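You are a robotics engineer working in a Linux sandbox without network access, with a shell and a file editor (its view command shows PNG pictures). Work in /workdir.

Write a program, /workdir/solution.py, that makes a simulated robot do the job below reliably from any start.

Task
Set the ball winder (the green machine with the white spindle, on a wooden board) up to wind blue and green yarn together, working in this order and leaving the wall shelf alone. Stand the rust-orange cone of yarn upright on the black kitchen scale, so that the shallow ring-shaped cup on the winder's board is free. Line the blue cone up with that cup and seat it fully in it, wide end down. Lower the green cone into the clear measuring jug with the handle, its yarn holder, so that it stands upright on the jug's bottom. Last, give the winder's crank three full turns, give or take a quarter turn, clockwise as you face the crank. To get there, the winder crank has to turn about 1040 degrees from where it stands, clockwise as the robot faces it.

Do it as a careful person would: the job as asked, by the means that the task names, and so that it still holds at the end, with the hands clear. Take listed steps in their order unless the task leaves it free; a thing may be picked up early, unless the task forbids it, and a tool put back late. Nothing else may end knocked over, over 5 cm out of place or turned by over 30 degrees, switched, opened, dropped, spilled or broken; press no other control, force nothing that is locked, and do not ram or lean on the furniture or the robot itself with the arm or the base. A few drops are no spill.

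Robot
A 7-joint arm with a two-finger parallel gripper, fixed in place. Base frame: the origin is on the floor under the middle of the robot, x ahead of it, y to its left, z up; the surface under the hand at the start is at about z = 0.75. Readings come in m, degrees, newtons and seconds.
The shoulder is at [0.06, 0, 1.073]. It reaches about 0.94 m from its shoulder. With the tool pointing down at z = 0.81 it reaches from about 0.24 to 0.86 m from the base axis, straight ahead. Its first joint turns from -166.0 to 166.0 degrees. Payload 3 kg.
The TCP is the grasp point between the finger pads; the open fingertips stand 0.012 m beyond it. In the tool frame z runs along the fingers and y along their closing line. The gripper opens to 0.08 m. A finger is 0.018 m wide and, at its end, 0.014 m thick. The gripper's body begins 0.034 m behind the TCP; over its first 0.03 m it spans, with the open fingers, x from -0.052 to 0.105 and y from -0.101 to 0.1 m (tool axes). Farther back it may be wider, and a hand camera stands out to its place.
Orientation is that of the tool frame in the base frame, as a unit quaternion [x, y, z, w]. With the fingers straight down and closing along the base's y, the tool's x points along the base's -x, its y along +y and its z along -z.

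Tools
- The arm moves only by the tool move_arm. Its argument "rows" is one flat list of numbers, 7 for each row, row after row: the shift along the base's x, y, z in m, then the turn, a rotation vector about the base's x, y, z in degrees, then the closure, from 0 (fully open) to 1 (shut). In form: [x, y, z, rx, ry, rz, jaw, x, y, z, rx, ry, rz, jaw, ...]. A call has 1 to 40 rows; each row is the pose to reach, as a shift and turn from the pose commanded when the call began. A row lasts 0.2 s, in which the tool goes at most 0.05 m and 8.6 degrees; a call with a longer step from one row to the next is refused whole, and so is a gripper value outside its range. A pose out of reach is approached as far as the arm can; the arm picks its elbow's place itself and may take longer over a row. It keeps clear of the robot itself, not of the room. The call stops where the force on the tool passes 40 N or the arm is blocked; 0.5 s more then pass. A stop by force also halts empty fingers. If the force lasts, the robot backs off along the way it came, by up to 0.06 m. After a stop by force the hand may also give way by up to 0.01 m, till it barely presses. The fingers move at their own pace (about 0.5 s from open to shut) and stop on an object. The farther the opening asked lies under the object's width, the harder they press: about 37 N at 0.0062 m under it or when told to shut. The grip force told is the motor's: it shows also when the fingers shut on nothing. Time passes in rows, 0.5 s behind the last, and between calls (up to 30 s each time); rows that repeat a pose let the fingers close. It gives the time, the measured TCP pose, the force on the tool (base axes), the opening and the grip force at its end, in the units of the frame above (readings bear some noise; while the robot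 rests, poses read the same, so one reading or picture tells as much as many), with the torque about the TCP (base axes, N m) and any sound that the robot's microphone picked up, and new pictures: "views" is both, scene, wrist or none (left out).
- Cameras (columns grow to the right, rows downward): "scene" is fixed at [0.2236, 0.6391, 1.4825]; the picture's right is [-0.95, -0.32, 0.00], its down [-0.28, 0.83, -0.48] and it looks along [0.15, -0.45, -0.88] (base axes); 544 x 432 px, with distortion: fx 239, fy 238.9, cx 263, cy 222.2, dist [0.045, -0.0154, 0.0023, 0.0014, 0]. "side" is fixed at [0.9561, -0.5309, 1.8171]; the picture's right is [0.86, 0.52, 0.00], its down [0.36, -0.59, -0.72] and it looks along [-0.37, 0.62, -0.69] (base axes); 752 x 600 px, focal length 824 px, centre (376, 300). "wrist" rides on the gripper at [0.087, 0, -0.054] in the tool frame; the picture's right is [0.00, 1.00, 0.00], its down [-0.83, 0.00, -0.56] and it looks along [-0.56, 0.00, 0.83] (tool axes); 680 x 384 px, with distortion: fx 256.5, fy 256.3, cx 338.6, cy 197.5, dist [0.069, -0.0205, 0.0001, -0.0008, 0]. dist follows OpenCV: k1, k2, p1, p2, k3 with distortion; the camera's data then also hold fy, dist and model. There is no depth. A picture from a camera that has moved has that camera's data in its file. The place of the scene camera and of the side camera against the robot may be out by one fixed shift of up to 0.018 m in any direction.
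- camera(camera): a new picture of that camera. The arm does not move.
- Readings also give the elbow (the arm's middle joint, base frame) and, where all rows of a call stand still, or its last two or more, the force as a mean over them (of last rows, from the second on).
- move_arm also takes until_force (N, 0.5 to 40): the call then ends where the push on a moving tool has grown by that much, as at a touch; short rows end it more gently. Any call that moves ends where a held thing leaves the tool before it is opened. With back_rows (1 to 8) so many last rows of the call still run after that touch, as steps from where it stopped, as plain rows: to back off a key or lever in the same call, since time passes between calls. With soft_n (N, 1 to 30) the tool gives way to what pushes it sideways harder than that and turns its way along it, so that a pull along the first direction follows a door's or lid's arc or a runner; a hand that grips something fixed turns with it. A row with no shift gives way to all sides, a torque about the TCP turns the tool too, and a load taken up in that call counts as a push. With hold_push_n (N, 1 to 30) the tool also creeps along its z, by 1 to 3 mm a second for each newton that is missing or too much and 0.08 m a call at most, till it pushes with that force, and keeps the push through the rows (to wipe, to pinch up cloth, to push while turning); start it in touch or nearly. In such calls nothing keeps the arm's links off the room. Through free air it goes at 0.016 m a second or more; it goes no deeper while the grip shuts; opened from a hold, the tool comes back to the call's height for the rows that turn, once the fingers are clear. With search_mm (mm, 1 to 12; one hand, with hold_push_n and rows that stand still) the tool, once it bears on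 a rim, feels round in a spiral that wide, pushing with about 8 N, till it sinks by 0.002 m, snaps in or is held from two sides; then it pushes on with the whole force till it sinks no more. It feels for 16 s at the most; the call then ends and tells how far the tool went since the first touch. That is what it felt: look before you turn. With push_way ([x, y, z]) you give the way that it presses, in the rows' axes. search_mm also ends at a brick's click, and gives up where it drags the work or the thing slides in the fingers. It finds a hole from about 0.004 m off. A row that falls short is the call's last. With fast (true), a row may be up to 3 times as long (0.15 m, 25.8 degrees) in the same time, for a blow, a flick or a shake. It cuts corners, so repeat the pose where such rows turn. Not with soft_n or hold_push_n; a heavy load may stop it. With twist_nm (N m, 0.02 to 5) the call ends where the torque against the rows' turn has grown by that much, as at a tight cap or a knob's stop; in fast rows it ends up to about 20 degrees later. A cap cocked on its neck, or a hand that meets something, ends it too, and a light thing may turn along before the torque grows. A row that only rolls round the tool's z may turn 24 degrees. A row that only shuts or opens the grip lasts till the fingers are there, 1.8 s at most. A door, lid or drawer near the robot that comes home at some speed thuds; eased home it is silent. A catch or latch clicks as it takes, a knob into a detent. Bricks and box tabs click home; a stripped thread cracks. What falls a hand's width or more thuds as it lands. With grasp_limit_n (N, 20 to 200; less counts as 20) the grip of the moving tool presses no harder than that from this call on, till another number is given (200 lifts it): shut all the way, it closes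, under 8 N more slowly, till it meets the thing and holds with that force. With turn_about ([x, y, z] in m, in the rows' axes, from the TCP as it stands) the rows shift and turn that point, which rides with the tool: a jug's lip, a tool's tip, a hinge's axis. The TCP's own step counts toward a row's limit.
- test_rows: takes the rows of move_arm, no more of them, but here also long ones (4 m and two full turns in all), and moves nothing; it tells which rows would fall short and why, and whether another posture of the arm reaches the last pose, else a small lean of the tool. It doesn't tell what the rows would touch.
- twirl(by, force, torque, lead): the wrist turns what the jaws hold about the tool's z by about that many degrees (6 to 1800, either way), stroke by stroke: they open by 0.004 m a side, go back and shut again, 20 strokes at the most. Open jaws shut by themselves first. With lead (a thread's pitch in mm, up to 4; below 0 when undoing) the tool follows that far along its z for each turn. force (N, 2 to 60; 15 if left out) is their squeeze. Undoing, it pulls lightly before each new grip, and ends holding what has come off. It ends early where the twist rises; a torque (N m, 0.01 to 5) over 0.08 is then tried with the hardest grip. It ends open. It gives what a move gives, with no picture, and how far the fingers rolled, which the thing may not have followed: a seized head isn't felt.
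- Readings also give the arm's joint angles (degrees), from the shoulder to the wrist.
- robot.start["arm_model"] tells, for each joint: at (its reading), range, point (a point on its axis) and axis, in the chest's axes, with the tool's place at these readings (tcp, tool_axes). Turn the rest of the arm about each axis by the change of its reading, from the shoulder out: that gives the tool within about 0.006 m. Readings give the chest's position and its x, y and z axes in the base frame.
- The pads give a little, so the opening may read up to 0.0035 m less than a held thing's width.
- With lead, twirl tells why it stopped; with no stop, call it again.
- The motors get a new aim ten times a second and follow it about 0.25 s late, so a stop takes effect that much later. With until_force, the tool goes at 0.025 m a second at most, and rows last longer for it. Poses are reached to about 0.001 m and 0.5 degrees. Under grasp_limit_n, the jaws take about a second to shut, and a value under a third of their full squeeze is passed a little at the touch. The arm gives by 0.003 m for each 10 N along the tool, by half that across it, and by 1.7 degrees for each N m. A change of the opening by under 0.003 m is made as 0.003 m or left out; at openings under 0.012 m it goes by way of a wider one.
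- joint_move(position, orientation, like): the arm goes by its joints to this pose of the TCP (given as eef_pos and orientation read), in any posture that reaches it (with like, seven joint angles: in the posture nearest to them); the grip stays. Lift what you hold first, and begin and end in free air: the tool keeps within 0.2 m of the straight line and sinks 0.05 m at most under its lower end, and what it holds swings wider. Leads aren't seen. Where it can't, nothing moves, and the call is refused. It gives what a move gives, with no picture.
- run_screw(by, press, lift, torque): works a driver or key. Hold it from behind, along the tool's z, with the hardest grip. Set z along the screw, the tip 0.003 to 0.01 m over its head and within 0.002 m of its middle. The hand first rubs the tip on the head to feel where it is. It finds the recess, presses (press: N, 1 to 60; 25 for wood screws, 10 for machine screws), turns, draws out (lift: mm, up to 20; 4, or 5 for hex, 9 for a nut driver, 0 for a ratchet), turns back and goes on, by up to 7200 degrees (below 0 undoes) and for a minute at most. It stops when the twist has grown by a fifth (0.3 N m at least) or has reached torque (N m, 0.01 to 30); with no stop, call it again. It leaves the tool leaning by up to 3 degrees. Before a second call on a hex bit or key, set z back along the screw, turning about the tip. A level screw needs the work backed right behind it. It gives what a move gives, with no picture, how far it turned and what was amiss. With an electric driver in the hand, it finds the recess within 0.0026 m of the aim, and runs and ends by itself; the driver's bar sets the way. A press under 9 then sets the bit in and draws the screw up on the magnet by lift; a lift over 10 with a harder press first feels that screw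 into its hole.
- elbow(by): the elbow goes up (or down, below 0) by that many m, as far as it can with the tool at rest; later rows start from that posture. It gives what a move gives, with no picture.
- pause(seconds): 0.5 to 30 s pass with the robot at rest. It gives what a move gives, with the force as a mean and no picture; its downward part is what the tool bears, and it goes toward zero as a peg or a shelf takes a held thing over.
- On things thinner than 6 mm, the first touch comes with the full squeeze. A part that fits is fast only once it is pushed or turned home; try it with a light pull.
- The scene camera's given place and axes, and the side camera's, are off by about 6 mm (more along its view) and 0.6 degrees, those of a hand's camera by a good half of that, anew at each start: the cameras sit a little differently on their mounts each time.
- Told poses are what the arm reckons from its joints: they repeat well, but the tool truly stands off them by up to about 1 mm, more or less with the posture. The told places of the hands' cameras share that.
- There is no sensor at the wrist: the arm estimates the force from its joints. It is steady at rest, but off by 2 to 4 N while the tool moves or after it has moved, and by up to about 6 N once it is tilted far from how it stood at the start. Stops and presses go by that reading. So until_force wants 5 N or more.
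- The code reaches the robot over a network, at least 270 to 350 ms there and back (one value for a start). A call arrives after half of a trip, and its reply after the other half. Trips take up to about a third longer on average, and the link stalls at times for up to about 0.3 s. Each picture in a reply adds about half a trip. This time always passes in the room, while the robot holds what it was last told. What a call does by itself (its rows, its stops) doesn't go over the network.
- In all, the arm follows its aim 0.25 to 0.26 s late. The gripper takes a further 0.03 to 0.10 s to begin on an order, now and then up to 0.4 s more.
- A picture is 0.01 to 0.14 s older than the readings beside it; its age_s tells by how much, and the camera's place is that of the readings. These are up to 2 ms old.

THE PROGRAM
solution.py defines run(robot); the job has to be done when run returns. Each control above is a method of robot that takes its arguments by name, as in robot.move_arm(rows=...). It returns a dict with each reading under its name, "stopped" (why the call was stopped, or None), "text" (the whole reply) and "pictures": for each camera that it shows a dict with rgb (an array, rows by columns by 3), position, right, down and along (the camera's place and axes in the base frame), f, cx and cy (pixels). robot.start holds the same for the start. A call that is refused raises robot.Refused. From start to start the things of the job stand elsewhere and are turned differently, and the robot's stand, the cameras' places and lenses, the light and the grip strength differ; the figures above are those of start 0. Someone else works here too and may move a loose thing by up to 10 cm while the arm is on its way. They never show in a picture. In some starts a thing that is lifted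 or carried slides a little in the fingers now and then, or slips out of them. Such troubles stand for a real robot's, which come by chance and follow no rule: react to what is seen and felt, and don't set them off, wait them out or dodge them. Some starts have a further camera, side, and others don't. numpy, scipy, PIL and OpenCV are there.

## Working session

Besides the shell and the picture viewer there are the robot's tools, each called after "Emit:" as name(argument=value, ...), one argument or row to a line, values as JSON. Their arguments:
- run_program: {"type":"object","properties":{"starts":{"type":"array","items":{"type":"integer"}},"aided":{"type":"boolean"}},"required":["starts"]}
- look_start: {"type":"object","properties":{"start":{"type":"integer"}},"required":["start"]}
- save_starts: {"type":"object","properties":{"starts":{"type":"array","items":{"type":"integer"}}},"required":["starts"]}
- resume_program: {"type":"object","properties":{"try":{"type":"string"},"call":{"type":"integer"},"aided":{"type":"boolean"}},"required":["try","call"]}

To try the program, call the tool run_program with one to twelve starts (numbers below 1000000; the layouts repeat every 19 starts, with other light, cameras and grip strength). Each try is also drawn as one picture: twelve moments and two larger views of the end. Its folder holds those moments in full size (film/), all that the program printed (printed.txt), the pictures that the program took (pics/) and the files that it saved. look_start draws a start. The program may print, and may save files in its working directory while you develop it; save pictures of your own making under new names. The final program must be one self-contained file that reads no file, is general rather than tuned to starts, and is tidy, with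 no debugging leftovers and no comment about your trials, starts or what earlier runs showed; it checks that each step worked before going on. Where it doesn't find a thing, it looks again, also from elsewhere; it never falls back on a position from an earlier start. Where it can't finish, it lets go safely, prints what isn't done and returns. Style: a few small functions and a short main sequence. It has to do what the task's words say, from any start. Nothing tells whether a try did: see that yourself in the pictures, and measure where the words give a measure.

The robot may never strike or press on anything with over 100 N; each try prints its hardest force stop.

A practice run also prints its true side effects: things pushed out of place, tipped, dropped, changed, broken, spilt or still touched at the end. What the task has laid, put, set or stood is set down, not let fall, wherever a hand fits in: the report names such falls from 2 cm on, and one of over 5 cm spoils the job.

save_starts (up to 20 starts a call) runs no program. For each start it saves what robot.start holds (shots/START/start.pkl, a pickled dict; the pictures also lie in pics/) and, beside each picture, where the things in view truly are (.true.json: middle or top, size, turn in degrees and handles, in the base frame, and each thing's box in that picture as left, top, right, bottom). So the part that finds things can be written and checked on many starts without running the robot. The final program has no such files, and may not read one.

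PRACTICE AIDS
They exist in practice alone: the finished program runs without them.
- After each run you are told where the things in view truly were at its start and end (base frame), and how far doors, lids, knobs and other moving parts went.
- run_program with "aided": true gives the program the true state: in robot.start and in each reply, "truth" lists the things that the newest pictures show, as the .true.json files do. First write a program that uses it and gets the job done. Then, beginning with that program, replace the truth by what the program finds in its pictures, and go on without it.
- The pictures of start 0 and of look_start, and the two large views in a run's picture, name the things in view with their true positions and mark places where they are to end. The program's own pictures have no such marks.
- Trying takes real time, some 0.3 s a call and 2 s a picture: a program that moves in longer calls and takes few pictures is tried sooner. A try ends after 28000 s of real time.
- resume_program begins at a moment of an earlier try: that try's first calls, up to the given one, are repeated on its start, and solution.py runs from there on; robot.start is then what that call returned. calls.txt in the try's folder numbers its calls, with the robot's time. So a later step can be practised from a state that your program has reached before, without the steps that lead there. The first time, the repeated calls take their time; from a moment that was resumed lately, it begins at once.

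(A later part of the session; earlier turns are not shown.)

```bash
cd /workdir && cat src/e_arm* src/f_room*
```

```text
# ---------------------------------------------------------------- the arm

OPEN = 0.08
LOW, HIGH = TABLE + 0.19, TABLE + 0.29  # the hand passes over all things at LOW, and swings freely at HIGH
CAMERA = np.array([0.087, 0, -0.054])
GAZE = np.array([-0.56, 0, 0.83])
FINGER = np.array([(x * wide, y * thick, z) for x in (-1, 1) for y in (0, 1)
                   for wide, thick, z in ((0.011, 0.016, 0.014), (0.014, 0.032, -0.036))])
# Balls (x, y, z, radius) in the tool frame that cover the hand, its camera and the open fingers.
HAND = np.array([(0, 0, z, 0.05) for z in (-0.25, -0.2, -0.15, -0.12)] + [(0, -0.068, -0.127, 0.03)]
                + [(0, y, z, r) for y in np.linspace(-0.08, 0.08, 7) for z, r in ((-0.056, 0.023), (-0.085, 0.03))]
                + [(-0.033, 0, -0.07, 0.022), (0.05, 0, -0.07, 0.018), (0.088, 0, -0.058, 0.024)]
                + [(0, s * y, z, r) for s in (-1, 1) for y, z, r in ((0.047, 0.003, 0.01), (0.054, -0.02, 0.014))])


def twist(position, turn):
    """The hand's yaw from the direction in which the arm reaches out, within the last joint's range."""
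    return (heading(turn.apply([0, 1, 0])) - 90 - bearing(position) + 135) % 360 - 135


class Chain:
    """The arm's kinematics with the elbow up."""

    def __init__(self, start):
        model, chest = start['arm_model'], np.array(start['chest position'])
        self.zero, self.limits = np.radians(model['at']), np.radians(model['range'])
        self.points, self.axes = np.array(model['point']) + chest, np.array(model['axis'])
        self.tcp, self.tool = np.array(model['tcp']) + chest, np.array(model['tool_axes']).T
        self.limits[3, 1] += 0.14  # the arm gains this much near its base by swinging the elbow out
        along, across = self.axes[4], self.axes[5]
        self.forearm = np.array([(*(self.points[5] - back * along + side * across), r) for back, side, r in (
            (0.3, 0, 0.06), (0.22, 0, 0.06), (0.17, 0.08, 0.04), (0.12, 0.08, 0.04), (0.06, 0.08, 0.04),
            (0, 0.075, 0.057), (0, 0.04, 0.057), (0, 0, 0.057))])

    def frames(self, q):
        turns, shifts = [np.eye(3)], [np.zeros(3)]
        for step, point in zip(Rot.from_rotvec(self.axes * (q - self.zero)[:, None]).as_matrix(), self.points):
            shifts.append(shifts[-1] + turns[-1] @ (point - step @ point))
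            turns.append(turns[-1] @ step)
        return np.array(turns[1:]), np.array(shifts[1:])

    def pose(self, q):
        turns, shifts = self.frames(q)
        return turns[6] @ self.tcp + shifts[6], Rot.from_matrix(turns[6] @ self.tool)

    def solve(self, position, turn):
        """Joint angles for a pose, or None."""
        q, free = np.radians([bearing(position), 30, 0, 110, 0, 40, -twist(position, turn)]), [0, 1, 3, 4, 5, 6]
        for _ in range(30):
            turns, shifts = self.frames(q)
            tcp, tool = turns[6] @ self.tcp + shifts[6], turns[6] @ self.tool
            error = np.r_[position - tcp, 0.2 * Rot.from_matrix(turn.as_matrix() @ tool.T).as_rotvec()]
            if np.linalg.norm(error) < 5e-4:
                return q
            axes, points = np.einsum('nij,nj->ni', turns, self.axes), np.einsum('nij,nj->ni', turns, self.points)
            slope = np.c_[np.cross(axes, tcp - points - shifts), 0.2 * axes][free]
            step = np.linalg.solve(slope @ slope.T + 1e-5 * np.eye(6), slope @ error)
            q[free] += step * min(1, 0.4 / np.abs(step).max())
            q = np.clip(q, *self.limits.T)
        return None

    def balls(self, position, turn):
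        """Balls that cover the hand and forearm at a pose, and the play to the joints' ends, a straight elbow
        or a straight wrist; None out of reach."""
        q = self.solve(position, turn)
        if q is None:
            return None
        turns, shifts = self.frames(q)
        centres = np.r_[position + turn.apply(HAND[:, :3]), self.forearm[:, :3] @ turns[4].T + shifts[4]]
        play = min(np.abs(q[:, None] - self.limits).min(), q[3] - np.radians(33), max(0.05 + 0.2 * q[5], 0.07))
        return centres, np.r_[HAND[:, 3], self.forearm[:, 3]], play


class Arm:
    """Moves the hand and takes its pictures."""

    def __init__(self, robot):
        self.robot, self.chain, self.camera = robot, Chain(robot.start), Camera()
        self.opening = self.first_width = OPEN
        self.note(robot.start)

    def note(self, reply):
        self.position, self.turn = np.array(reply['eef_pos']), Rot.from_quat(reply['orientation'])
        self.width, self.joints = reply['gripper_width'], np.radians(reply['joint angles'])
        return not reply['stopped']

    @property
    def pose(self):
        return self.position, self.turn

    @property
    def holding(self):
        return self.opening == 0 and self.width > 0.015

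    @property
    def slid(self):
        """How far the held cone has slid down, by how much the jaws have closed on its taper."""
        return max(self.first_width - self.width, 0) / (2 * CONE_TAPER)

    def is_at(self, position, turn):
        return np.linalg.norm(position - self.position) < 0.008 and (turn * self.turn.inv()).magnitude() < 0.05

    def follow(self, poses, step=0.04, start=None, **options):
        """Goes through the poses; False where the arm was stopped or fell short. start: its aim, if a load bends it."""
        way = path([start or self.pose, *poses, poses[-1]], step)
        for first in range(0, len(way) - 1, 38):
            (place, turn), *part = way[first:first + 39]
            rows = [(*(p - place), *(t * turn.inv()).as_rotvec(degrees=True), 1 - self.opening / OPEN) for p, t in part]
            if not self.note(self.robot.move_arm(rows=np.ravel(rows).tolist(), **options)) or not self.is_at(*part[-1]):
                return False
        return True

    def go(self, position, **options):
        return self.follow([(position, self.turn)], **options)

    def grip(self, opening):
        if opening != self.opening:
            self.opening = opening
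            self.note(self.robot.move_arm(rows=[0, 0, 0, 0, 0, 0, 1 - opening / OPEN] * 4))
            self.first_width = self.width

    def swing(self, position, turn):
        """Goes to a pose in free air by the joints, a quarter turn at a time."""
        goal = self.chain.solve(position, turn)
        if goal is None:
            return False
        way = np.linspace(self.joints, goal, int(np.abs(goal - self.joints).max() / (np.pi / 2)) + 2)[1:]
        for q in way:
            p, t = (position, turn) if np.allclose(q, goal) else self.chain.pose(q)
            p = at_height(p, max(p[2], HIGH))
            try:
                if not self.note(self.robot.joint_move(position=p.tolist(), orientation=t.as_quat().tolist(),
                                                       like=np.degrees(q).tolist())):
                    return False
            except self.robot.Refused:
                self.follow([(p, t)])
        return self.is_at(position, turn)

    def release(self, opening):
        self.grip(opening)
        self.go(self.position + 0.06 * UP, until_force=10)

    def look(self):
        view = View(self.robot.camera(camera='wrist')['pictures']['wrist'], self.camera)
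        for side in (-1, 1):
            view.hide(self.position + self.turn.apply((FINGER + (0, self.width / 2, 0)) * (1, side, 1)))
        return view


# ---------------------------------------------------------------- keeping clear of things

CELL = 0.005
CLEARANCE = 0.045  # under a carried cone: a short fall, but one that takes it clear of the fingers
# Radius and height of the round posts that stand for tall things; the winder's also have their place on it.
POSTS = {'jug': (0.1, JUG_HEIGHT), **dict.fromkeys(('rust cone', 'blue cone', 'green cone'), (0.03, CONE_HEIGHT))}
WINDER_POSTS = [((SPINDLE_TO_CUP, 0), 0.05, 0.026), ((0, 0), 0.05, 0.07), ((0, 0), 0.016, 0.15),
                ((-SPINDLE_TO_KNOB, 0), 0.045, 0.105), ((0.067, -0.055), 0.012, 0.137)]
SHELF_FRONT, SHELF_UNDERSIDE = 0.034, TABLE + 0.45


def widened(heights, radius):
    return cv2.dilate(heights, cv2.getStructuringElement(cv2.MORPH_ELLIPSE, (2 * round(radius / CELL) + 1,) * 2))


def flat_parts(view, views):
    """Mask of what lies flat on the table, for there the view agrees with one from elsewhere."""
    def spread(a, b):
        return cv2.blur(a * b, (15, 15)) - cv2.blur(a, (15, 15)) * cv2.blur(b, (15, 15))

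    others, agreement = [v for v in views if apart(v.told[0], view.told[0]) > 0.1], []
    for level in (TABLE, TABLE + 0.008):
        table = view.onto(np.indices(view.seen.shape).reshape(2, -1).T[:, ::-1], level).reshape(*view.seen.shape, 3)
        own, *rest = (np.nan_to_num(v.sample(cv2.GaussianBlur(v.shade, (0, 0), 1) - 5, table)) for v in [view] + others)
        agreement += [spread(own, b) / np.sqrt((spread(own, own) + 1e-4) * (spread(b, b) + 1e-4)) for b in rest]
    return cv2.morphologyEx(np.float32(np.max(agreement, 0) > 0.8), cv2.MORPH_OPEN, np.ones((3, 3)))


class Room:
    """Where the things were last seen, and how high all else may stand."""

    def __init__(self, chain, views, winder, places):
        self.chain, self.winder, self.places = chain, winder, places
        self.cells = grid(at_height(SHOULDER, TABLE), 1.05, CELL)
        self.ground, flat = np.full(self.cells.shape[:2], TABLE), [flat_parts(v, views) for v in views]
        for height in np.arange(0.005, 0.095, 0.01):
            seen_through = np.nansum([v.sample(f, self.cells + height * UP) for v, f in zip(views, flat)], 0) > 0.5
            self.ground[~seen_through] = TABLE + height + 0.01
        self.ground = ndimage.median_filter(self.ground, 3)
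        for name, radius, height in (('blue cone', 0.07, 0), ('green cone', 0.07, 0), ('scale', 0.13, PAN_HEIGHT)):
            self.ground[apart(self.cells, places[name]) < radius] = TABLE + height
        back, left = ((self.cells - winder.spindle) @ winder.offset(*way) for way in ((1, 0), (0, 1)))
        self.ground[(np.abs(back - 0.06) < 0.165) & (np.abs(left) < 0.09)] = TABLE + BOARD_HEIGHT
        for place, radius, height in WINDER_POSTS:
            self.ground[apart(self.cells, winder.point(*place)) < radius] = TABLE + height

    def heights(self, *without):
        heights = self.ground.copy()
        for name in POSTS.keys() - without:
            (radius, height), place = POSTS[name], self.places[name]
            heights = np.maximum(heights, (place[2] + height) * (apart(self.cells, place) < radius))
        return heights

    def under(self, heights, points):
        index = np.int32(np.round((points - self.cells[0, 0]) / CELL)).clip(0, len(heights) - 1)
        return heights[index[..., 0], index[..., 1]]

    def margin(self, heights, pose):
        """How far the arm stays from things, from the shelf and from its joints' ends at a pose."""
        balls = self.chain.balls(*pose)
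        if balls is None:
            return -1.0
        centres, radii, play = balls
        around = grid(np.zeros(3), 0.08, CELL).reshape(-1, 3)
        above = centres[:, 2:] - self.under(heights, centres[:, None] + around)
        things = np.hypot(apart(around, 0), np.maximum(above, 0)).min(1)
        shelf = np.hypot(np.maximum(SHELF_FRONT - (centres - self.winder.spindle) @ self.winder.along, 0),
                         np.maximum(SHELF_UNDERSIDE - centres[:, 2], 0))
        return min(np.min(np.minimum(things, shelf) - radii), 0.2 * play - 0.01)

    def choose(self, options, heights, poses=lambda option: [option], enough=0.02, least=-np.inf):
        """The first option whose poses leave enough margin, or else the one that leaves most; None under the least."""
        best = None
        for option in options:
            margin = np.inf
            for pose in poses(option):
                margin = min(margin, self.margin(heights, pose)) if margin > least else margin
            if margin > least:
                best, least = option, margin
            if margin >= enough:
                break
        DEBUG('margin', max(least, -9) * 1000)
        return best

    def way_out(self, heights, place, turn):
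        """The poses from above a place to the free air near the robot, as high as the shelf allows."""
        near = SHOULDER + min(apart(place, SHOULDER), 0.6) * unit(bearing(place))
        ways = [[(at_height(p, max(place[2], z)), turn) for p, z in ((place, level), (near, level), (near, HIGH))]
                for level in LOW - 0.015 * np.arange(4)]
        return self.choose(ways, heights, lambda way: [p for p in path(way[:2]) if self.chain.balls(*p)], enough=0.012)

    def route(self, heights, start, end, radius):
        """The way for the underside of a carried thing of that radius: low, and over bare table where it can."""
        clutter, reach = widened(heights, radius + 0.01) - TABLE, apart(self.cells, SHOULDER)
        toll = np.float32(1 + 100 * (clutter + ndimage.gaussian_filter(clutter, 4))
                          + 10 * np.maximum(reach - 0.65, 0) + 40 * np.maximum(0.36 - reach, 0))
        to_go = np.float32(1e6 * (apart(self.cells, end) > CELL))
        cross = cv2.getStructuringElement(cv2.MORPH_CROSS, (3, 3))
        for _ in range(400):
            to_go = np.minimum.reduce([to_go, cv2.erode(to_go, cross) + toll, cv2.erode(to_go, None) + 1.4 * toll])
        way, around = [self.under(self.cells, start)], grid(np.zeros(3), CELL, CELL).reshape(-1, 3)
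        while apart(way[-1], end) > 2 * CELL and len(way) < 400:
            way.append(peak(way[-1] + around, -self.under(to_go, way[-1] + around))[0])
        way = np.array([start, *ndimage.gaussian_filter1d(way, 3, axis=0, mode='nearest'), end])
        floor = np.where(apart(self.cells, start) < 0.06, np.minimum(heights, start[2]), heights)
        floor = np.where(floor < end[2] + 0.012, np.minimum(floor, end[2]), floor)
        way[:, 2] = ndimage.maximum_filter(self.under(widened(floor, radius), way), 13) + CLEARANCE
        return np.array([way[0], *way[6:-3:6], way[-1]])

    def thread(self, heights, options):
        """Picks one pose for each point of a way from its table by height and yaw: clear, low and in small steps.
        None where there is no way through."""
        margins = np.array([[[self.margin(heights, pose) for pose in row] for row in table] for table in options])
        index = np.indices(margins.shape[1:])
        off = np.abs(index[1] - margins.shape[2] // 2)
        toll = index[0] + 0.2 * off + 500 * np.maximum(0.012 - margins, 0) + 1000 * (margins <= -0.012)
        toll[[0, -1]] += 20 * off
        for k in range(len(toll) - 2, -1, -1):
            toll[k] += ndimage.minimum_filter(toll[k + 1], 3, mode='nearest')
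        near, poses = True, []
        for table, costs in zip(options, toll):
            row, column = np.unravel_index(np.argmin(np.where(near, costs, np.inf)), costs.shape)
            near = np.maximum(np.abs(index[0] - row), np.abs(index[1] - column)) <= 1
            poses.append(table[row][column])
        return poses if min(self.margin(heights, pose) for pose in poses) > -0.012 else None

    def bare_places(self, heights, near):
        """Places on the bare table within easy reach; first the roomy ones that are near."""
        room = CELL * ndimage.distance_transform_edt(heights <= TABLE)
        fit = (room > 0.045) & (np.abs(apart(self.cells, SHOULDER) - 0.52) < 0.16)
        return list(peaks(self.cells, np.where(fit, np.minimum(room, 0.11) - 0.1 * apart(self.cells, near), -1), 10))
```

```bash
cd /workdir && grep -v "^      \|^        \. margin" runs/041_start30002/log.txt | sed -n 45,135p | cut -c1-330
```

```text
45 PIC 16 look_down seek move_cone
46 t100 move_ 5 withdraw/move_to/look_down [0.26, -0.566, 1.04] r0.60 tw133 ti-34 w 0.08 F [0.3, 0.5, -1.8] q [-65, 4, -2, 125, -45, 38, -96]  
47 t103 joint 0 swing/move_to/look_down [0.33, -0.536, 1.04] r0.60 tw180 ti-34 w 0.08 F [-1.3, 2.4, -3.3] q [-67, 1, 3, 136, -1, 9, -179]  
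48 t106 move_ 9 move_to/look_down/seek [0.415, -0.707, 0.979] r0.79 tw180 ti-34 w 0.08 F [0.6, 2.5, -1.0] q [-65, 36, 1, 93, -1, 17, -180]  
49 PIC 17 look_down seek move_cone
50 t109 move_ 9 withdraw/move_to/look_down [0.33, -0.536, 1.04] r0.60 tw180 ti-34 w 0.08 F [-2.0, 2.8, -0.5] q [-69, 1, 5, 136, 1, 9, -181]  
51 t110 joint 0 swing/move_to/look_down [0.399, -0.495, 1.041] r0.60 tw180 ti-34 w 0.08 F [-1.6, 1.7, -1.6] q [-64, 1, 8, 136, -1, 9, -179]  
52 t113 move_ 7 move_to/look_down/seek [0.477, -0.609, 1.009] r0.74 tw180 ti-34 w 0.08 F [-0.3, 2.1, 0.6] q [-62, 25, 6, 107, -6, 14, -176]  
53 PIC 18 look_down seek move_cone
54 t116 move_ 7 withdraw/move_to/look_down [0.399, -0.495, 1.041] r0.60 tw180 ti-34 w 0.08 F [0.2, 2.6, 0.4] q [-66, 1, 10, 136, 1, 9, -181]  
55 t119 joint 0 swing/move_to/look_down [0.323, -0.545, 1.04] r0.61 tw88 ti7 w 0.08 F [-1.0, 2.6, -0.1] q [-66, 4, 1, 125, 12, 33, -100]  
56 t122 joint 0 swing/move_to/look_down [0.266, -0.567, 1.04] r0.60 tw1 ti7 w 0.08 F [-0.1, 2.5, -0.7] q [-73, 9, -2, 114, 24, 54, -18]  
57 t125 joint 0 swing/move_to/look_down [0.225, -0.577, 1.04] r0.60 tw-87 ti-34 w 0.08 F [-0.8, 2.0, 1.4] q [-81, 15, -3, 106, 36, 72, 62]  
58 t128 move_ 10 move_to/look_down/seek [0.276, -0.751, 0.95] r0.78 tw-87 ti-34 w 0.08 F [-1.5, 1.5, 0.6] q [-81, 61, -2, 44, 36, 84, 72]  
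59 PIC 19 look_down seek move_cone
60 t136 move_ 10 withdraw/move_to/pick [0.226, -0.576, 1.04] r0.60 tw-87 ti-34 w 0.08 F [0.6, 1.7, -2.2] q [-80, 15, -4, 106, 36, 72, 62]  
61 t139 joint 0 swing/move_to/pick [0.274, -0.566, 1.04] r0.61 tw-16 ti-1 w 0.08 F [-0.2, 1.0, 0.3] q [-74, 11, -3, 112, 36, 59, -11]  
62 t142 joint 0 swing/move_to/pick [0.317, -0.547, 1.04] r0.60 tw56 ti29 w 0.08 F [-0.9, 1.5, -0.9] q [-72, 6, 2, 120, 36, 46, -85]  
63 t145 joint 0 swing/move_to/pick [0.354, -0.523, 1.04] r0.60 tw129 ti-1 w 0.08 F [-0.7, 1.8, -0.3] q [-69, 3, 6, 127, 36, 32, -159]  
64 t147 move_ 10 move_to/pick/move_cone [0.443, -0.684, 0.9] r0.78 tw129 ti-1 w 0.08 F [-0.8, 3.4, 0.0] q [-62, 44, -1, 85, 36, 32, -158]  
65 t153 move_ 5 pick/move_cone/rust_onto_scale [0.467, -0.694, 0.792] r0.80 tw128 ti-1 w 0.0798 F [-2.7, 3.1, 5.8] q [-62, 60, 2, 73, 36, 28, -159]  
66 t155 move_ 4 grip/pick/move_cone [0.468, -0.694, 0.791] r0.80 tw128 ti-1 w 0.0614 F [-1.2, 3.1, 5.1] q [-62, 60, 2, 73, 36, 27, -159]  
67 t158 move_ 25 carry/put_aside/move_cone [0.465, -0.69, 0.909] r0.80 tw124 ti-1 w 0.0 F [0.7, 3.0, -0.8] q [-58, 46, -3, 81, 35, 33, -151] stopped in row 4: the held thing left the tool; the commanded pose is now the me 
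68 t162 move_ 11 withdraw/move_to/look_down [0.364, -0.518, 1.04] r0.60 tw124 ti-1 w 0.0 F [-1.6, 3.4, -1.2] q [-61, 2, 0, 128, 34, 29, -153]  
69 t164 joint 0 swing/move_to/look_down [0.602, -0.258, 1.04] r0.60 tw132 ti-34 w 0.0 F [-0.2, 1.6, -1.4] q [-20, 4, -1, 125, -46, 38, -95]  
70 t166 move_ 4 move_to/look_down/seek [0.616, -0.264, 1.009] r0.62 tw132 ti-34 w 0.0 F [-1.2, 2.8, -1.9] q [-20, 9, -2, 123, -48, 36, -92]  
71 t168 move_ 4 grip/look_down/seek [0.615, -0.264, 1.01] r0.61 tw132 ti-34 w 0.08 F [-0.9, 2.9, -1.9] q [-20, 9, -2, 123, -48, 36, -92]  
72 PIC 20 look_down seek move_cone
73 t171 move_ 4 withdraw/move_to/look_down [0.602, -0.258, 1.04] r0.60 tw132 ti-34 w 0.08 F [-1.6, 2.6, -1.6] q [-20, 4, -1, 125, -45, 38, -95]  
74 t174 joint 0 swing/move_to/look_down [0.364, -0.518, 1.041] r0.60 tw180 ti-34 w 0.08 F [-0.5, 2.4, -1.1] q [-43, 1, -16, 136, 1, 9, -180]  
75 t176 move_ 8 move_to/look_down/seek [0.444, -0.653, 0.98] r0.76 tw180 ti-34 w 0.08 F [-1.3, 3.5, -2.0] q [-51, 31, -9, 102, 15, 13, -191]  
76 PIC 21 look_down seek move_cone
77 t180 move_ 8 withdraw/move_to/look_down [0.364, -0.518, 1.04] r0.60 tw180 ti-34 w 0.08 F [-0.5, 3.4, -0.8] q [-45, 1, -14, 136, 2, 8, -182]  
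78 t183 joint 0 swing/move_to/look_down [0.452, -0.454, 1.04] r0.60 tw133 ti-34 w 0.08 F [-1.2, 2.2, -1.5] q [-45, 4, -1, 125, -45, 37, -95]  
79 t185 move_ 8 move_to/look_down/seek [0.53, -0.544, 0.95] r0.72 tw133 ti-34 w 0.08 F [-0.3, 2.1, -0.8] q [-47, 30, 1, 101, -48, 36, -94]  
80 PIC 22 look_down seek move_cone
81 t189 move_ 9 move_to/look_down/seek [0.361, -0.652, 0.95] r0.72 tw133 ti-34 w 0.08 F [-1.2, 1.4, -0.7] q [-57, 30, -6, 102, -44, 34, -95]  
82 PIC 23 look_down seek move_cone
83 t197 move_ 10 move_to/pick/move_cone [0.447, -0.701, 0.9] r0.80 tw141 ti-17 w 0.08 F [-0.2, 2.5, 2.0] q [-84, 50, 27, 88, -14, 15, -134]  
84 t203 move_ 5 pick/move_cone/rust_onto_scale [0.471, -0.705, 0.788] r0.82 tw140 ti-17 w 0.0798 F [0.6, 3.1, -0.2] q [-78, 65, 22, 77, -16, 11, -134] stopped in row 5: the force on the tool changed by as much as was asked; the com 
85 t205 move_ 4 grip/pick/move_cone [0.471, -0.706, 0.788] r0.82 tw139 ti-17 w 0.0672 F [0.5, 2.0, -1.7] q [-78, 65, 22, 77, -16, 11, -134]  
86 t213 move_ 29 carry/put_aside/move_cone [0.385, -0.525, 0.91] r0.62 tw1 ti-17 w 0.0669 F [-0.5, -1.2, -3.0] q [-16, 44, -44, 93, 2, 73, 6]  
87 t216 move_ 9 put_aside/move_cone/rust_onto_scale [0.385, -0.525, 0.818] r0.62 tw0 ti-16 w 0.0667 F [-0.5, -0.2, -3.5] q [-33, 45, -30, 96, 23, 62, -14]  
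88 t218 move_ 3 let_go/put_aside/move_cone [0.385, -0.525, 0.79] r0.62 tw-0 ti-16 w 0.0594 F [-0.8, 0.4, -0.5] q [-34, 47, -28, 95, 24, 60, -14] stopped in row 2: the force on the tool changed by as much as was asked; the com 
89 t220 move_ 4 grip/release/let_go [0.385, -0.525, 0.79] r0.62 tw-0 ti-16 w 0.08 F [-0.5, -0.7, -1.3] q [-34, 47, -28, 95, 24, 60, -14]  
90 t223 move_ 3 release/let_go/put_aside [0.385, -0.525, 0.85] r0.62 tw-0 ti-16 w 0.08 F [-1.8, 0.1, -1.3] q [-32, 41, -31, 96, 21, 65, -13]  
91 t225 move_ 8 withdraw/move_to/look_down [0.375, -0.508, 0.944] r0.60 tw-0 ti-16 w 0.08 F [0.6, 0.5, -1.5] q [-29, 30, -34, 100, 16, 72, -10] stopped in row 6: the arm was blocked; the commanded pose is now the measured on 
92 PIC 24 look_down seek move_cone
93 t228 move_ 6 withdraw/move_to/look_down [0.372, -0.504, 0.947] r0.59 tw-0 ti-17 w 0.08 F [-0.1, 1.1, -0.8] q [-29, 29, -34, 100, 15, 74, -10] stopped in row 4: the arm was blocked; the commanded pose is now the measured on 
94 PIC 25 look_down seek move_cone
95 t230 move_ 6 withdraw/move_to/look_down [0.369, -0.5, 0.949] r0.59 tw-0 ti-18 w 0.08 F [-0.1, 0.0, -1.7] q [-28, 29, -34, 100, 15, 75, -10] stopped in row 4: the arm was blocked (hand on something outside); the commanded 
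96 PIC 26 look_down seek move_cone
97 t233 move_ 6 withdraw/move_to/look_down [0.366, -0.496, 0.952] r0.58 tw-0 ti-19 w 0.08 F [-0.7, -0.2, -1.8] q [-28, 29, -34, 100, 14, 76, -9] stopped in row 4: the arm was blocked (hand on something outside); the commanded 
98 PIC 27 look_down seek move_cone
99 t238 move_ 6 withdraw/move_to/pick [0.363, -0.493, 0.954] r0.58 tw-0 ti-20 w 0.08 F [-0.2, 0.9, -1.7] q [-28, 28, -34, 100, 14, 77, -9] stopped in row 4: the arm was blocked (hand on something outside); the commanded 
100 t239 move_ 6 withdraw/move_to/look_down [0.36, -0.489, 0.956] r0.57 tw-0 ti-21 w 0.08 F [-0.1, -0.2, -1.3] q [-28, 28, -35, 100, 14, 78, -9] stopped in row 4: the arm was blocked (hand on something outside); the commanded 
101 PIC 28 look_down seek move_cone
102 t242 move_ 6 withdraw/move_to/look_down [0.357, -0.486, 0.958] r0.57 tw-0 ti-22 w 0.08 F [0.3, -0.4, -1.9] q [-28, 28, -35, 100, 13, 79, -9] stopped in row 4: the arm was blocked (hand on something outside); the commanded 
103 PIC 29 look_down seek move_cone
104 t244 move_ 6 withdraw/move_to/look_down [0.353, -0.481, 0.962] r0.56 tw-0 ti-23 w 0.08 F [1.3, -0.8, -0.8] q [-28, 27, -35, 100, 12, 81, -8] stopped in row 4: the arm was blocked (hand on something outside); the commanded 
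105 PIC 30 look_down seek move_cone
106 t247 move_ 5 withdraw/move_to/look_down [0.35, -0.476, 0.966] r0.56 tw-0 ti-25 w 0.08 F [0.3, 0.1, -1.7] q [-28, 27, -35, 100, 12, 82, -8] stopped in row 4: the arm was blocked (hand on something outside); the commanded 
107 PIC 31 look_down seek move_cone
108 t251 move_ 5 withdraw/move_to/pick [0.346, -0.47, 0.971] r0.55 tw-0 ti-26 w 0.08 F [0.5, -0.6, -2.3] q [-28, 26, -35, 101, 11, 84, -8] stopped in row 4: the arm was blocked; the commanded pose is now the measured on 
109 t253 move_ 5 withdraw/move_to/look_down [0.341, -0.465, 0.975] r0.54 tw-0 ti-28 w 0.08 F [-0.1, -1.0, -0.9] q [-28, 26, -35, 100, 10, 86, -7] stopped in row 4: the arm was blocked; the commanded pose is now the measured on 
110 PIC 32 look_down seek move_cone
111 t255 move_ 5 withdraw/move_to/look_down [0.338, -0.461, 0.983] r0.54 tw-0 ti-29 w 0.08 F [0.5, -1.2, -1.3] q [-28, 25, -35, 100, 10, 88, -7] stopped in row 4: the arm was blocked; the commanded pose is now the measured on 
112 PIC 33 look_down seek move_cone
113 t258 move_ 5 withdraw/move_to/look_down [0.336, -0.458, 0.986] r0.54 tw-0 ti-29 w 0.08 F [-1.0, -1.7, -1.3] q [-28, 25, -35, 100, 10, 89, -7] stopped in row 4: the arm was blocked; the commanded pose is now the measured on 
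114 PIC 34 look_down seek move_cone
115 t261 move_ 5 withdraw/move_to/look_down [0.334, -0.456, 0.992] r0.53 tw-0 ti-30 w 0.08 F [-0.8, -1.1, 0.7] q [-28, 24, -36, 100, 9, 90, -7] stopped in row 4: the arm was blocked; the commanded pose is now the measured on 
116 PIC 35 look_down seek move_cone
117 t265 move_ 5 withdraw/move_to/pick [0.333, -0.455, 0.994] r0.53 tw-0 ti-31 w 0.08 F [-1.3, -2.3, 1.1] q [-27, 24, -36, 100, 9, 91, -7] stopped in row 4: the arm was blocked; the commanded pose is now the measured on 
118 t266 move_ 5 withdraw/move_to/look_down [0.332, -0.454, 0.996] r0.53 tw-0 ti-31 w 0.08 F [-1.1, -1.4, -0.2] q [-27, 24, -36, 100, 9, 91, -7] stopped in row 4: the arm was blocked; the commanded pose is now the measured on 
119 PIC 36 look_down seek move_cone
120 t269 move_ 5 withdraw/move_to/look_down [0.332, -0.455, 1.04] r0.53 tw-0 ti-31 w 0.08 F [-1.5, -2.3, -0.6] q [-27, 22, -36, 96, 7, 97, -6]  
121 t271 joint 0 swing/move_to/look_down [0.358, -0.462, 1.04] r0.55 tw-45 ti-22 w 0.08 F [-0.9, 0.6, -0.2] q [-60, 12, -2, 106, 14, 80, 35]  
122 t273 move_ 4 move_to/look_down/seek [0.359, -0.462, 1.01] r0.55 tw-45 ti-22 w 0.08 F [1.2, 1.1, 0.7] q [-60, 13, -2, 108, 15, 76, 34]  
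123 PIC 37 look_down seek move_cone
124 t275 move_ 6 move_to/look_down/seek [0.414, -0.355, 1.009] r0.50 tw-45 ti-22 w 0.08 F [-1.4, 0.2, -1.7] q [-52, 6, 2, 119, 14, 73, 34]  
125 PIC 38 look_down seek move_cone
126 t280 move_ 10 move_to/look_down/seek [0.221, -0.508, 1.01] r0.53 tw-42 ti-34 w 0.08 F [0.7, -0.4, -0.2] q [-71, 18, -10, 103, 21, 89, 28]  
127 PIC 39 look_down seek move_cone
128 t284 move_ 4 withdraw/move_to/pick [0.221, -0.508, 1.041] r0.53 tw-42 ti-34 w 0.08 F [0.0, 0.7, -0.7] q [-71, 16, -10, 101, 21, 93, 29]  
129 t286 joint 0 swing/move_to/pick [0.266, -0.512, 1.04] r0.55 tw26 ti-13 w 0.08 F [-0.5, 1.7, -0.5] q [-67, 17, -7, 98, 15, 90, -38]  
130 t289 joint 0 swing/move_to/pick [0.317, -0.514, 1.04] r0.58 tw102 ti13 w 0.08 F [-1.7, -1.2, 0.1] q [-64, 19, -2, 95, 8, 86, -105]  
131 t291 joint 0 swing/move_to/pick [0.371, -0.513, 1.041] r0.60 tw171 ti17 w 0.08 F [-1.2, 0.9, -1.8] q [-60, 21, 1, 93, 2, 83, -172]  
132 t294 move_ 8 move_to/pick/move_cone [0.364, -0.505, 1.025] r0.59 tw171 ti16 w 0.08 F [-1.6, -0.8, -1.2] q [-60, 19, 0, 97, 2, 80, -173] stopped in row 3: the arm was blocked (hand on something outside); the commanded 
133 t295 move_ 4 withdraw/move_to/look_down [0.364, -0.505, 1.04] r0.59 tw171 ti16 w 0.08 F [-0.1, -1.4, -0.9] q [-60, 18, 0, 96, 2, 82, -172]  
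134 t298 joint 0 swing/move_to/look_down [0.589, -0.283, 1.04] r0.60 tw180 ti-22 w 0.08 F [-1.5, 3.0, 0.6] q [-32, 2, 4, 128, 0, 28, -180]  
135 t299 move_ 5 move_to/look_down/seek [0.628, -0.306, 1.01] r0.65 tw180 ti-22 w 0.08 F [-2.0, 2.3, -0.1] q [-32, 12, 4, 120, -2, 26, -179]  
```

View /workdir/runs/041_start30002/film.png

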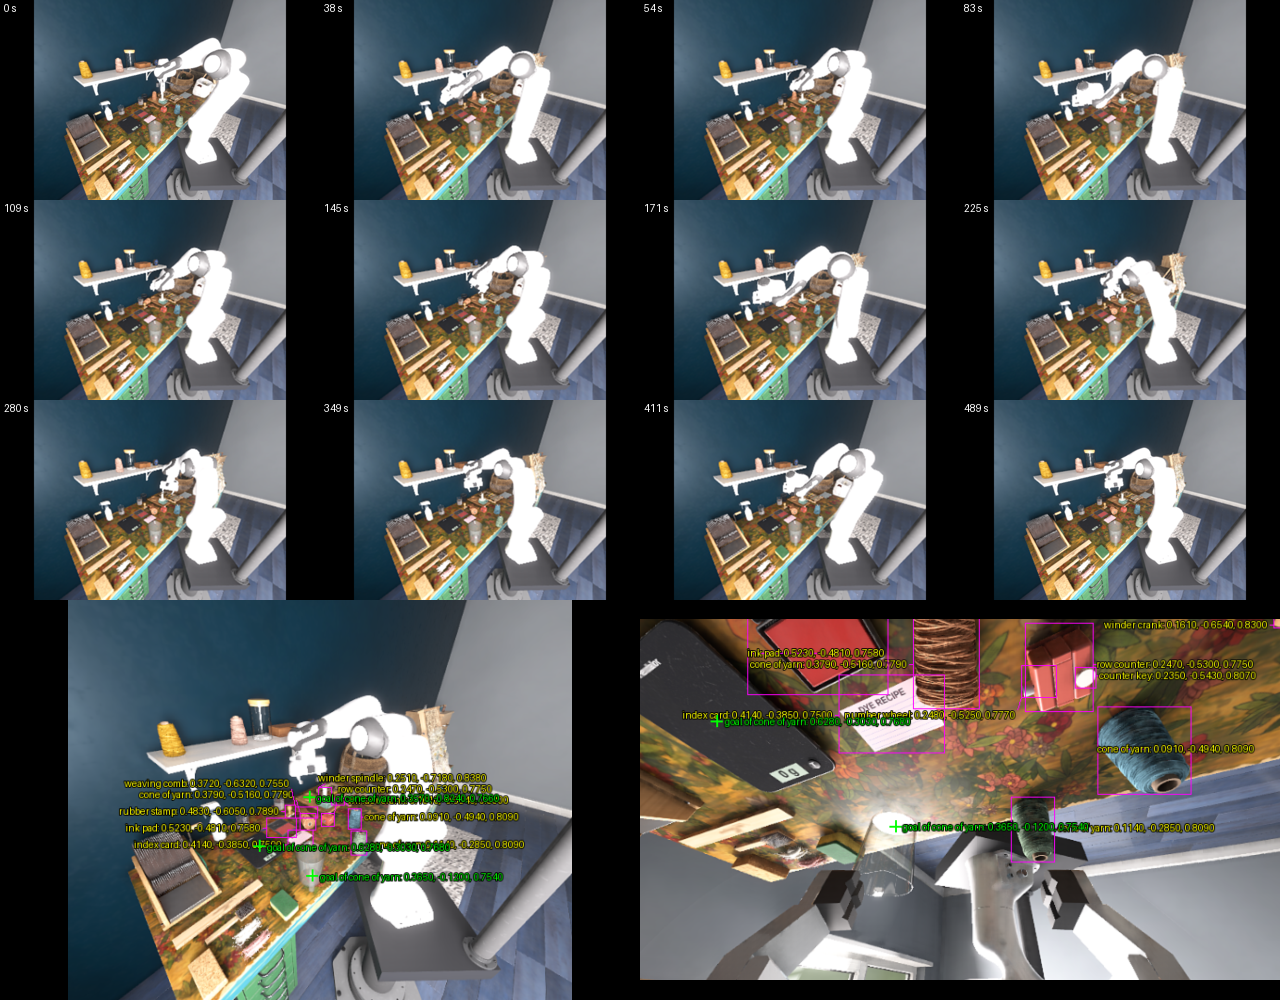

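```bash
cd /workdir && awk '/^1(6[5-9]|7[0-9]|8[0-9]) /{p=1} /^19[0-9] /{p=0} p' runs/041_start30003/log.txt | grep -v "cone \[\|\. margin" | cut -c1-420; cat runs/041_start30003/printed.txt
```

```text
165 t375 move_ 4 wind/turn_crank [0.659, -0.048, 0.831] r0.60 tw4 ti20 w 0.0256 F [1.8, -1.5, 1.0] q [-12, 28, 10, 126, 38, 8, -39]  
166 t378 move_ 7 wind/turn_crank [0.659, -0.071, 0.848] r0.60 tw7 ti20 w 0.0157 F [2.6, 3.4, -3.7] q [-22, 26, 16, 124, 44, 18, -47]  
167 t380 move_ 4 wind/turn_crank [0.659, -0.072, 0.849] r0.60 tw7 ti20 w 0.0257 F [1.2, 0.3, 0.1] q [-14, 25, 9, 126, 36, 12, -38]  
168 t383 move_ 7 wind/turn_crank [0.659, -0.1, 0.843] r0.61 tw9 ti20 w 0.0157 F [0.9, 4.3, 5.7] q [-26, 28, 16, 123, 44, 18, -50]  
169 t385 move_ 4 wind/turn_crank [0.659, -0.102, 0.845] r0.61 tw9 ti20 w 0.0256 F [1.9, 0.1, 0.1] q [-17, 27, 10, 125, 37, 12, -42]  
170 t388 move_ 7 wind/turn_crank [0.659, -0.117, 0.818] r0.61 tw11 ti20 w 0.0156 F [3.6, -3.7, 4.6] q [-28, 32, 17, 121, 44, 17, -52]  
171 t390 move_ 4 wind/turn_crank [0.659, -0.116, 0.82] r0.61 tw11 ti20 w 0.0256 F [2.1, -0.1, 0.5] q [-20, 30, 10, 123, 38, 12, -46]  
172 t393 move_ 7 wind/turn_crank [0.659, -0.114, 0.789] r0.61 tw10 ti21 w 0.0158 F [0.6, -5.7, 3.6] q [-30, 36, 20, 120, 45, 13, -55]  
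173 t395 move_ 4 wind/turn_crank [0.659, -0.112, 0.793] r0.61 tw10 ti20 w 0.0257 F [2.3, -0.7, -1.3] q [-21, 34, 13, 122, 40, 8, -48]  
174 t398 move_ 7 wind/turn_crank [0.659, -0.096, 0.771] r0.61 tw8 ti20 w 0.0158 F [9.7, -18.7, -11.6] q [-29, 39, 21, 120, 45, 10, -54]  
175 t400 move_ 4 grip/wind/turn_crank [0.658, -0.094, 0.772] r0.61 tw8 ti20 w 0.0292 F [2.4, 2.5, 5.8] q [-29, 38, 21, 120, 45, 10, -54]  
176 t401 move_ 14 move_to/look_down/see_crank [0.658, -0.094, 0.788] r0.61 tw8 ti20 w 0.0299 F [2.2, 0.3, -2.5] q [-28, 36, 20, 121, 44, 11, -52] stopped in row 2: the force on the tool passed its limit at 40 N (the readings a 
177 t404 move_ 9 withdraw/move_to/look_down [0.653, -0.092, 1.04] r0.60 tw8 ti20 w 0.0298 F [2.7, 0.1, -0.2] q [-24, 4, 12, 123, 30, 39, -30]  
178 t406 joint 0 swing/move_to/look_down [0.66, 0.002, 1.04] r0.60 tw0 ti-22 w 0.0298 F [3.5, -1.6, -0.5] q [0, 25, 0, 86, 0, 91, 0]  
179 t408 move_ 6 move_to/look_down/see_crank [0.663, 0.001, 0.95] r0.60 tw-0 ti-22 w 0.0298 F [0.6, -1.0, 0.4] q [0, 30, 0, 92, 0, 81, 0]  
180 t410 move_ 4 grip/look_down/see_crank [0.663, 0.001, 0.95] r0.60 tw-0 ti-22 w 0.0796 F [0.6, -1.0, 0.4] q [0, 30, 0, 92, 0, 81, 0]  
181 PIC 52 look_down see_crank turn_crank
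      crank 515.3
182 t413 move_ 6 withdraw/move_to/look_down [0.66, 0.001, 1.04] r0.60 tw-0 ti-22 w 0.0796 F [2.4, -1.2, -1.4] q [0, 25, 0, 86, 0, 92, 0]  
183 t415 joint 0 swing/move_to/look_down [0.64, -0.153, 1.04] r0.60 tw-0 ti-22 w 0.0796 F [1.1, -0.3, 0.7] q [-15, 25, 0, 86, 0, 91, 0]  
184 t416 move_ 4 move_to/look_down/see_crank [0.661, -0.157, 1.009] r0.62 tw0 ti-22 w 0.0796 F [1.4, -1.4, 1.1] q [-14, 30, 0, 82, 0, 90, 0]  
185 PIC 53 look_down see_crank turn_crank
      crank 515.3
        . knob 156.0 0.83 0.17
186 t419 move_ 4 grip/wind/turn_crank [0.661, -0.157, 1.01] r0.62 tw0 ti-22 w 0.0304 F [1.4, -1.4, 1.2] q [-14, 30, 0, 82, 0, 90, 0]  
187 t422 move_ 10 move_to/wind/turn_crank [0.659, -0.095, 0.94] r0.61 tw9 ti20 w 0.0304 F [1.5, -1.8, 0.9] q [-20, 14, 11, 127, 24, 22, -29]  
188 t430 move_ 6 wind/turn_crank [0.66, -0.096, 0.777] r0.61 tw9 ti20 w 0.0304 F [2.4, 0.1, 1.9] q [-25, 37, 17, 122, 30, 5, -40]  
189 t432 move_ 7 wind/turn_crank [0.659, -0.069, 0.776] r0.60 tw6 ti20 w 0.0157 F [4.1, -6.4, 0.0] q [-34, 39, 28, 122, 33, 6, -44]  
the rust cone slipped out of the fingers
the rust cone slipped out of the fingers
the rust cone slipped out of the fingers
done: rust cone onto the scale
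done: blue cone into the cup
done: green cone into the jug
done: three turns of the crank
calls 220 pics 56 clock 507.8 cpu 40
```

```bash
cd /workdir && cat runs/040_start30002/calls.txt | tail -75 | head -80; echo; cat runs/040_start30003/calls.txt | wc -l; cat runs/040_start30002/printed.txt; cat src/a_head*; sed -n 1,60p src/z_log*
```

```text
101 231.6 s move_arm
102 233.5 s move_arm
103 233.9 s camera
104 235.8 s move_arm
105 236.2 s camera
106 238.7 s move_arm
107 239.1 s camera
108 241.6 s move_arm
109 245.4 s joint_move
110 247.8 s move_arm
111 248.1 s camera
112 250.5 s move_arm
113 250.8 s camera
114 252.9 s move_arm
115 255.0 s move_arm
116 257.1 s joint_move
117 259.2 s joint_move
118 261.5 s move_arm
119 266.5 s move_arm
120 269.3 s move_arm
121 271.0 s move_arm
122 273.8 s move_arm
123 276.0 s move_arm
124 278.7 s move_arm
125 280.8 s move_arm
126 283.4 s move_arm
127 285.6 s move_arm
128 288.4 s move_arm
129 290.5 s move_arm
130 293.4 s move_arm
131 295.6 s move_arm
132 298.4 s move_arm
133 300.9 s move_arm
134 303.5 s move_arm
135 305.6 s move_arm
136 308.4 s move_arm
137 310.4 s move_arm
138 313.2 s move_arm
139 315.5 s move_arm
140 318.6 s move_arm
141 320.9 s move_arm
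142 323.5 s move_arm
143 325.8 s move_arm
144 328.5 s move_arm
145 331.1 s move_arm
146 333.9 s move_arm
147 336.2 s move_arm
148 338.9 s move_arm
149 341.2 s move_arm
150 343.8 s move_arm
151 346.1 s move_arm
152 348.8 s move_arm
153 350.6 s move_arm
154 353.4 s move_arm
155 355.2 s move_arm
156 358.0 s move_arm
157 360.3 s move_arm
158 362.8 s move_arm
159 365.1 s move_arm
160 367.8 s move_arm
161 369.6 s move_arm
162 372.5 s move_arm
163 375.2 s move_arm
164 378.0 s move_arm
165 380.3 s move_arm
166 382.9 s move_arm
167 385.1 s move_arm
168 387.0 s move_arm
169 389.8 s move_arm
170 391.8 s joint_move
171 393.4 s move_arm
172 395.7 s move_arm
173 396.1 s camera
174 398.8 s move_arm
175 399.1 s camera

179
done: rust cone onto the scale
done: blue cone into the cup
done: green cone into the jug
done: three turns of the crank
"""Sets the ball winder up: rust cone onto the scale, blue cone into the cup, green cone into
the jug, then three turns of the crank. Everything is found in pictures of the wrist camera."""
import itertools
from functools import partial
from typing import Callable, NamedTuple

import cv2
import numpy as np
from scipy import ndimage, optimize
from scipy.spatial.transform import Rotation as Rot

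UP = np.array([0.0, 0.0, 1.0])
SHOULDER = np.array([0.06, 0.0, 0.0])
TABLE = 0.75

# Sizes of the things in m; heights are above what they stand on.
CONE_HEIGHT, YARN_HEIGHT, CONE_RADIUS, CONE_TAPER = 0.118, 0.107, 0.036, 0.117
JUG_HEIGHT, JUG_FLOOR, PAN_HEIGHT, BOARD_HEIGHT = 0.145, 0.004, 0.018, 0.016
AXLE_HEIGHT, SPINDLE_TO_CUP, SPINDLE_TO_KNOB, CRANK_RADIUS, KNOB_RADIUS = 0.058, 0.15, 0.118, 0.038, 0.008
# Their round edges: height, radius of the brighter side, radius of the darker side.
TUBE = [(0.115, 0.0105, 0.008)]
SPINDLE = [(0.067, 0.045, 0.048), (0.148, 0.0128, 0.0152)]
CUP = [(0.01, 0.0475, 0.0445), (0.01, 0.049, 0.052)]
JUG = [(JUG_HEIGHT, 0.059, 0.0565), (JUG_HEIGHT, 0.059, 0.0615), (JUG_FLOOR, 0.047, 0.0435), (JUG_FLOOR, 0.047, 0.0505)]
# Colours as log(green / red), log(blue / green).
COLOURS = {'rust': (-0.35, -0.26), 'blue': (0.27, 0.11), 'green': (0.11, -0.11), 'mint': (0.2, -0.04),
           'white': (-0.04, -0.045), 'black': (0.0, 0.08), 'wood': (-0.3, -0.35), 'cloth': (-0.265, -0.535)}
LEAN_SEEN = {'rust': 9, 'blue': 4, 'green': 9}  # degrees from which a cone's outline shows a lean


class Unfinished(Exception):
    """A step could not be done."""


# ---------------------------------------------------------------- geometry

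def unit(degrees):
    a = np.radians(degrees)
    return np.stack([np.cos(a), np.sin(a), np.zeros_like(a)], -1)


def heading(v):
    return np.degrees(np.arctan2(v[1], v[0]))


def bearing(p):
    return heading(p - SHOULDER)


def apart(p, q):
    """Level distance."""
    return np.linalg.norm((p - q)[..., :2], axis=-1)


def at_height(p, z):
    return np.array([p[0], p[1], z])


def attitude(yaw, tilt, lean=0.0):
    """Tool pointing down, its camera behind as seen along yaw; a tilt below 0 raises the camera."""
    return Rot.from_euler('ZXY', [yaw, lean, 180 - tilt], degrees=True)


def spin(degrees):
    return Rot.from_rotvec(degrees * UP, degrees=True)


def path(corners, step=0.04):
    """The poses on the straight ways from each of these poses to the next, a row's length apart."""
    poses = corners[:1]
    for start, end in zip(corners, corners[1:]):
        shift, swing = end[0] - start[0], (end[1] * start[1].inv()).as_rotvec()
        n = int(max(np.linalg.norm(shift) / step, np.linalg.norm(swing) / 0.12)) + 1
        poses += [(start[0] + shift * k / n, Rot.from_rotvec(swing * k / n) * start[1]) for k in range(1, n + 1)]
    return poses


def grid(centre, half, cell):
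    """Level square of points, indexed [x, y]."""
    s = np.arange(-round(half / cell), round(half / cell) + 1) * cell
    return centre + np.stack([*np.meshgrid(s, s, indexing='ij'), np.zeros((len(s), len(s)))], -1)


def peak(points, score):
    best = np.unravel_index(np.argmax(score), score.shape)
    return points[best], score[best]


def peaks(points, score, count):
    """The highest points of a map that lie well apart."""
    for _ in range(count):
        best, _ = peak(points, score)
        score = np.where(apart(points, best) < 0.05, score.min(), score)
        yield best


class Cone(NamedTuple):
    """A cone of yarn: the middle of its wide end, and its axis."""
    foot: np.ndarray
    axis: np.ndarray = UP

    @property
    def tilt(self):
        return np.degrees(np.arccos(np.clip(self.axis[2], -1, 1)))

    @property
    def lies(self):
        return self.tilt > 35

    @property
    def turn(self):
        """The shortest turn from upright to this cone."""
        return Rot.from_rotvec(self.tilt * unit(heading(self.axis) + 90), degrees=True)

    def point(self, height):
        return self.foot + height * self.axis

    def ring(self, height, radius):
        return self.point(height) + radius * self.turn.apply(unit(np.arange(0, 360, 10.0)))

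    def rims(self):
        return np.concatenate([self.ring(h, CONE_RADIUS - CONE_TAPER * h) for h in (0, YARN_HEIGHT)])


class Winder(NamedTuple):
    """The winder: its spindle's place on the table, and the direction from there to the cup."""
    spindle: np.ndarray
    along: np.ndarray

    def offset(self, back, left, up=0.0):
        return back * self.along + left * np.cross(UP, self.along) + up * UP

    def point(self, back, left, up=0.0):
        return self.spindle + self.offset(back, left, up)

    @property
    def cup(self):
        return self.point(SPINDLE_TO_CUP, 0, BOARD_HEIGHT)

    def knob(self, angle):
        """The middle of the crank's knob at an angle, clockwise from straight up as one faces it."""
        a = np.radians(angle)[..., None]
        return self.point(-SPINDLE_TO_KNOB, -CRANK_RADIUS * np.sin(a), AXLE_HEIGHT + CRANK_RADIUS * np.cos(a))


# ---- practice logging
import pickle, time
class Spy:
    def __init__(s, robot):
        s.r=robot; s.start=robot.start; s.Refused=robot.Refused; s.pics=[]; s.last=robot.start; s.f=open('log.txt','w'); s.n=0; s.tag=''; s.S={}; s.truth(robot.start)
    def say(s,*a): print(*a,file=s.f,flush=True)
    def truth(s,r):
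        for o in r.get('truth') or []:
            k=o['name']; p=np.array(o.get('centre',o.get('top',[0,0,0])))
            if k in('lock of wool','dye jug','winder spindle') or p[2]>1.2: continue
            if k=='cone of yarn':
                s.say('      cone',p,'tilt',o['tilt'],'yaw',o['yaw'],'rel',((p-np.array(s.last['eef_pos']))*1000).round()); continue
            if k=='winder crank': s.say('      crank',o['now']); continue
            if k in s.S and np.linalg.norm(s.S[k]-p)>0.002: s.say('      MOVED',k,s.S[k],'->',p)
            s.S[k]=p
    def __getattr__(s,name):
        def call(**kw):
            s.n+=1
            try: r=getattr(s.r,name)(**kw)
            except s.Refused as e:
                s.say(s.n,name,'REFUSED',e); raise
            who=[f.function for f in inspect.stack()[1:8] if f.function not in('follow','go','call','run','real_run','look') and f.function[0] not in '_<'][:3]
            if name=='camera':
                s.pics.append(dict(n=s.n,who=who,pic=r['pictures'][kw['camera']],p=s.last['eef_pos'],q=s.last['orientation'],w=s.last['gripper_width'],truth=r.get('truth'),tag=s.tag))
                s.say(s.n,'PIC',len(s.pics)-1,*who); s.truth(r)
            else:
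                s.last=r; p=np.array(r['eef_pos']); R=Rot.from_quat(r['orientation']); e=R.as_euler('ZXY',degrees=True)
                s.say(s.n,f"t{r['clock']:.0f}",name[:5],len(kw.get('rows',[]))//7,'/'.join(who),p.round(3).tolist(),f"r{apart(p,SHOULDER):.2f} tw{twist(p,R):.0f} ti{(360-e[2])%360-180:.0f}",'w',r['gripper_width'],'F',r['wrist_force'],'q',np.round(r['joint angles']).astype(int).tolist(),(r['stopped'] or '')[:80], ' '.join(l for l in r['text'].split('\n') if 'sound' in l or 'short' in l)[:150])
            return r
        return call
    def save(s): pickle.dump(s.pics,open('log.pkl','wb'))
import inspect
real_run=run
def run(robot):
    global SPY
    SPY=Spy(robot); t=time.process_time()
    try: real_run(SPY)
    finally:
        SPY.save(); print('calls',SPY.n,'pics',len(SPY.pics),'clock',SPY.last['clock'],'cpu',round(time.process_time()-t))
def DEBUG(*a):
    SPY.say('        .',a[0],*[round(float(x),2) for x in a[1:]]) if a[0]!='margin' or a[1]<9.99 or inspect.stack()[2].function not in('<listcomp>','carry') else None
```

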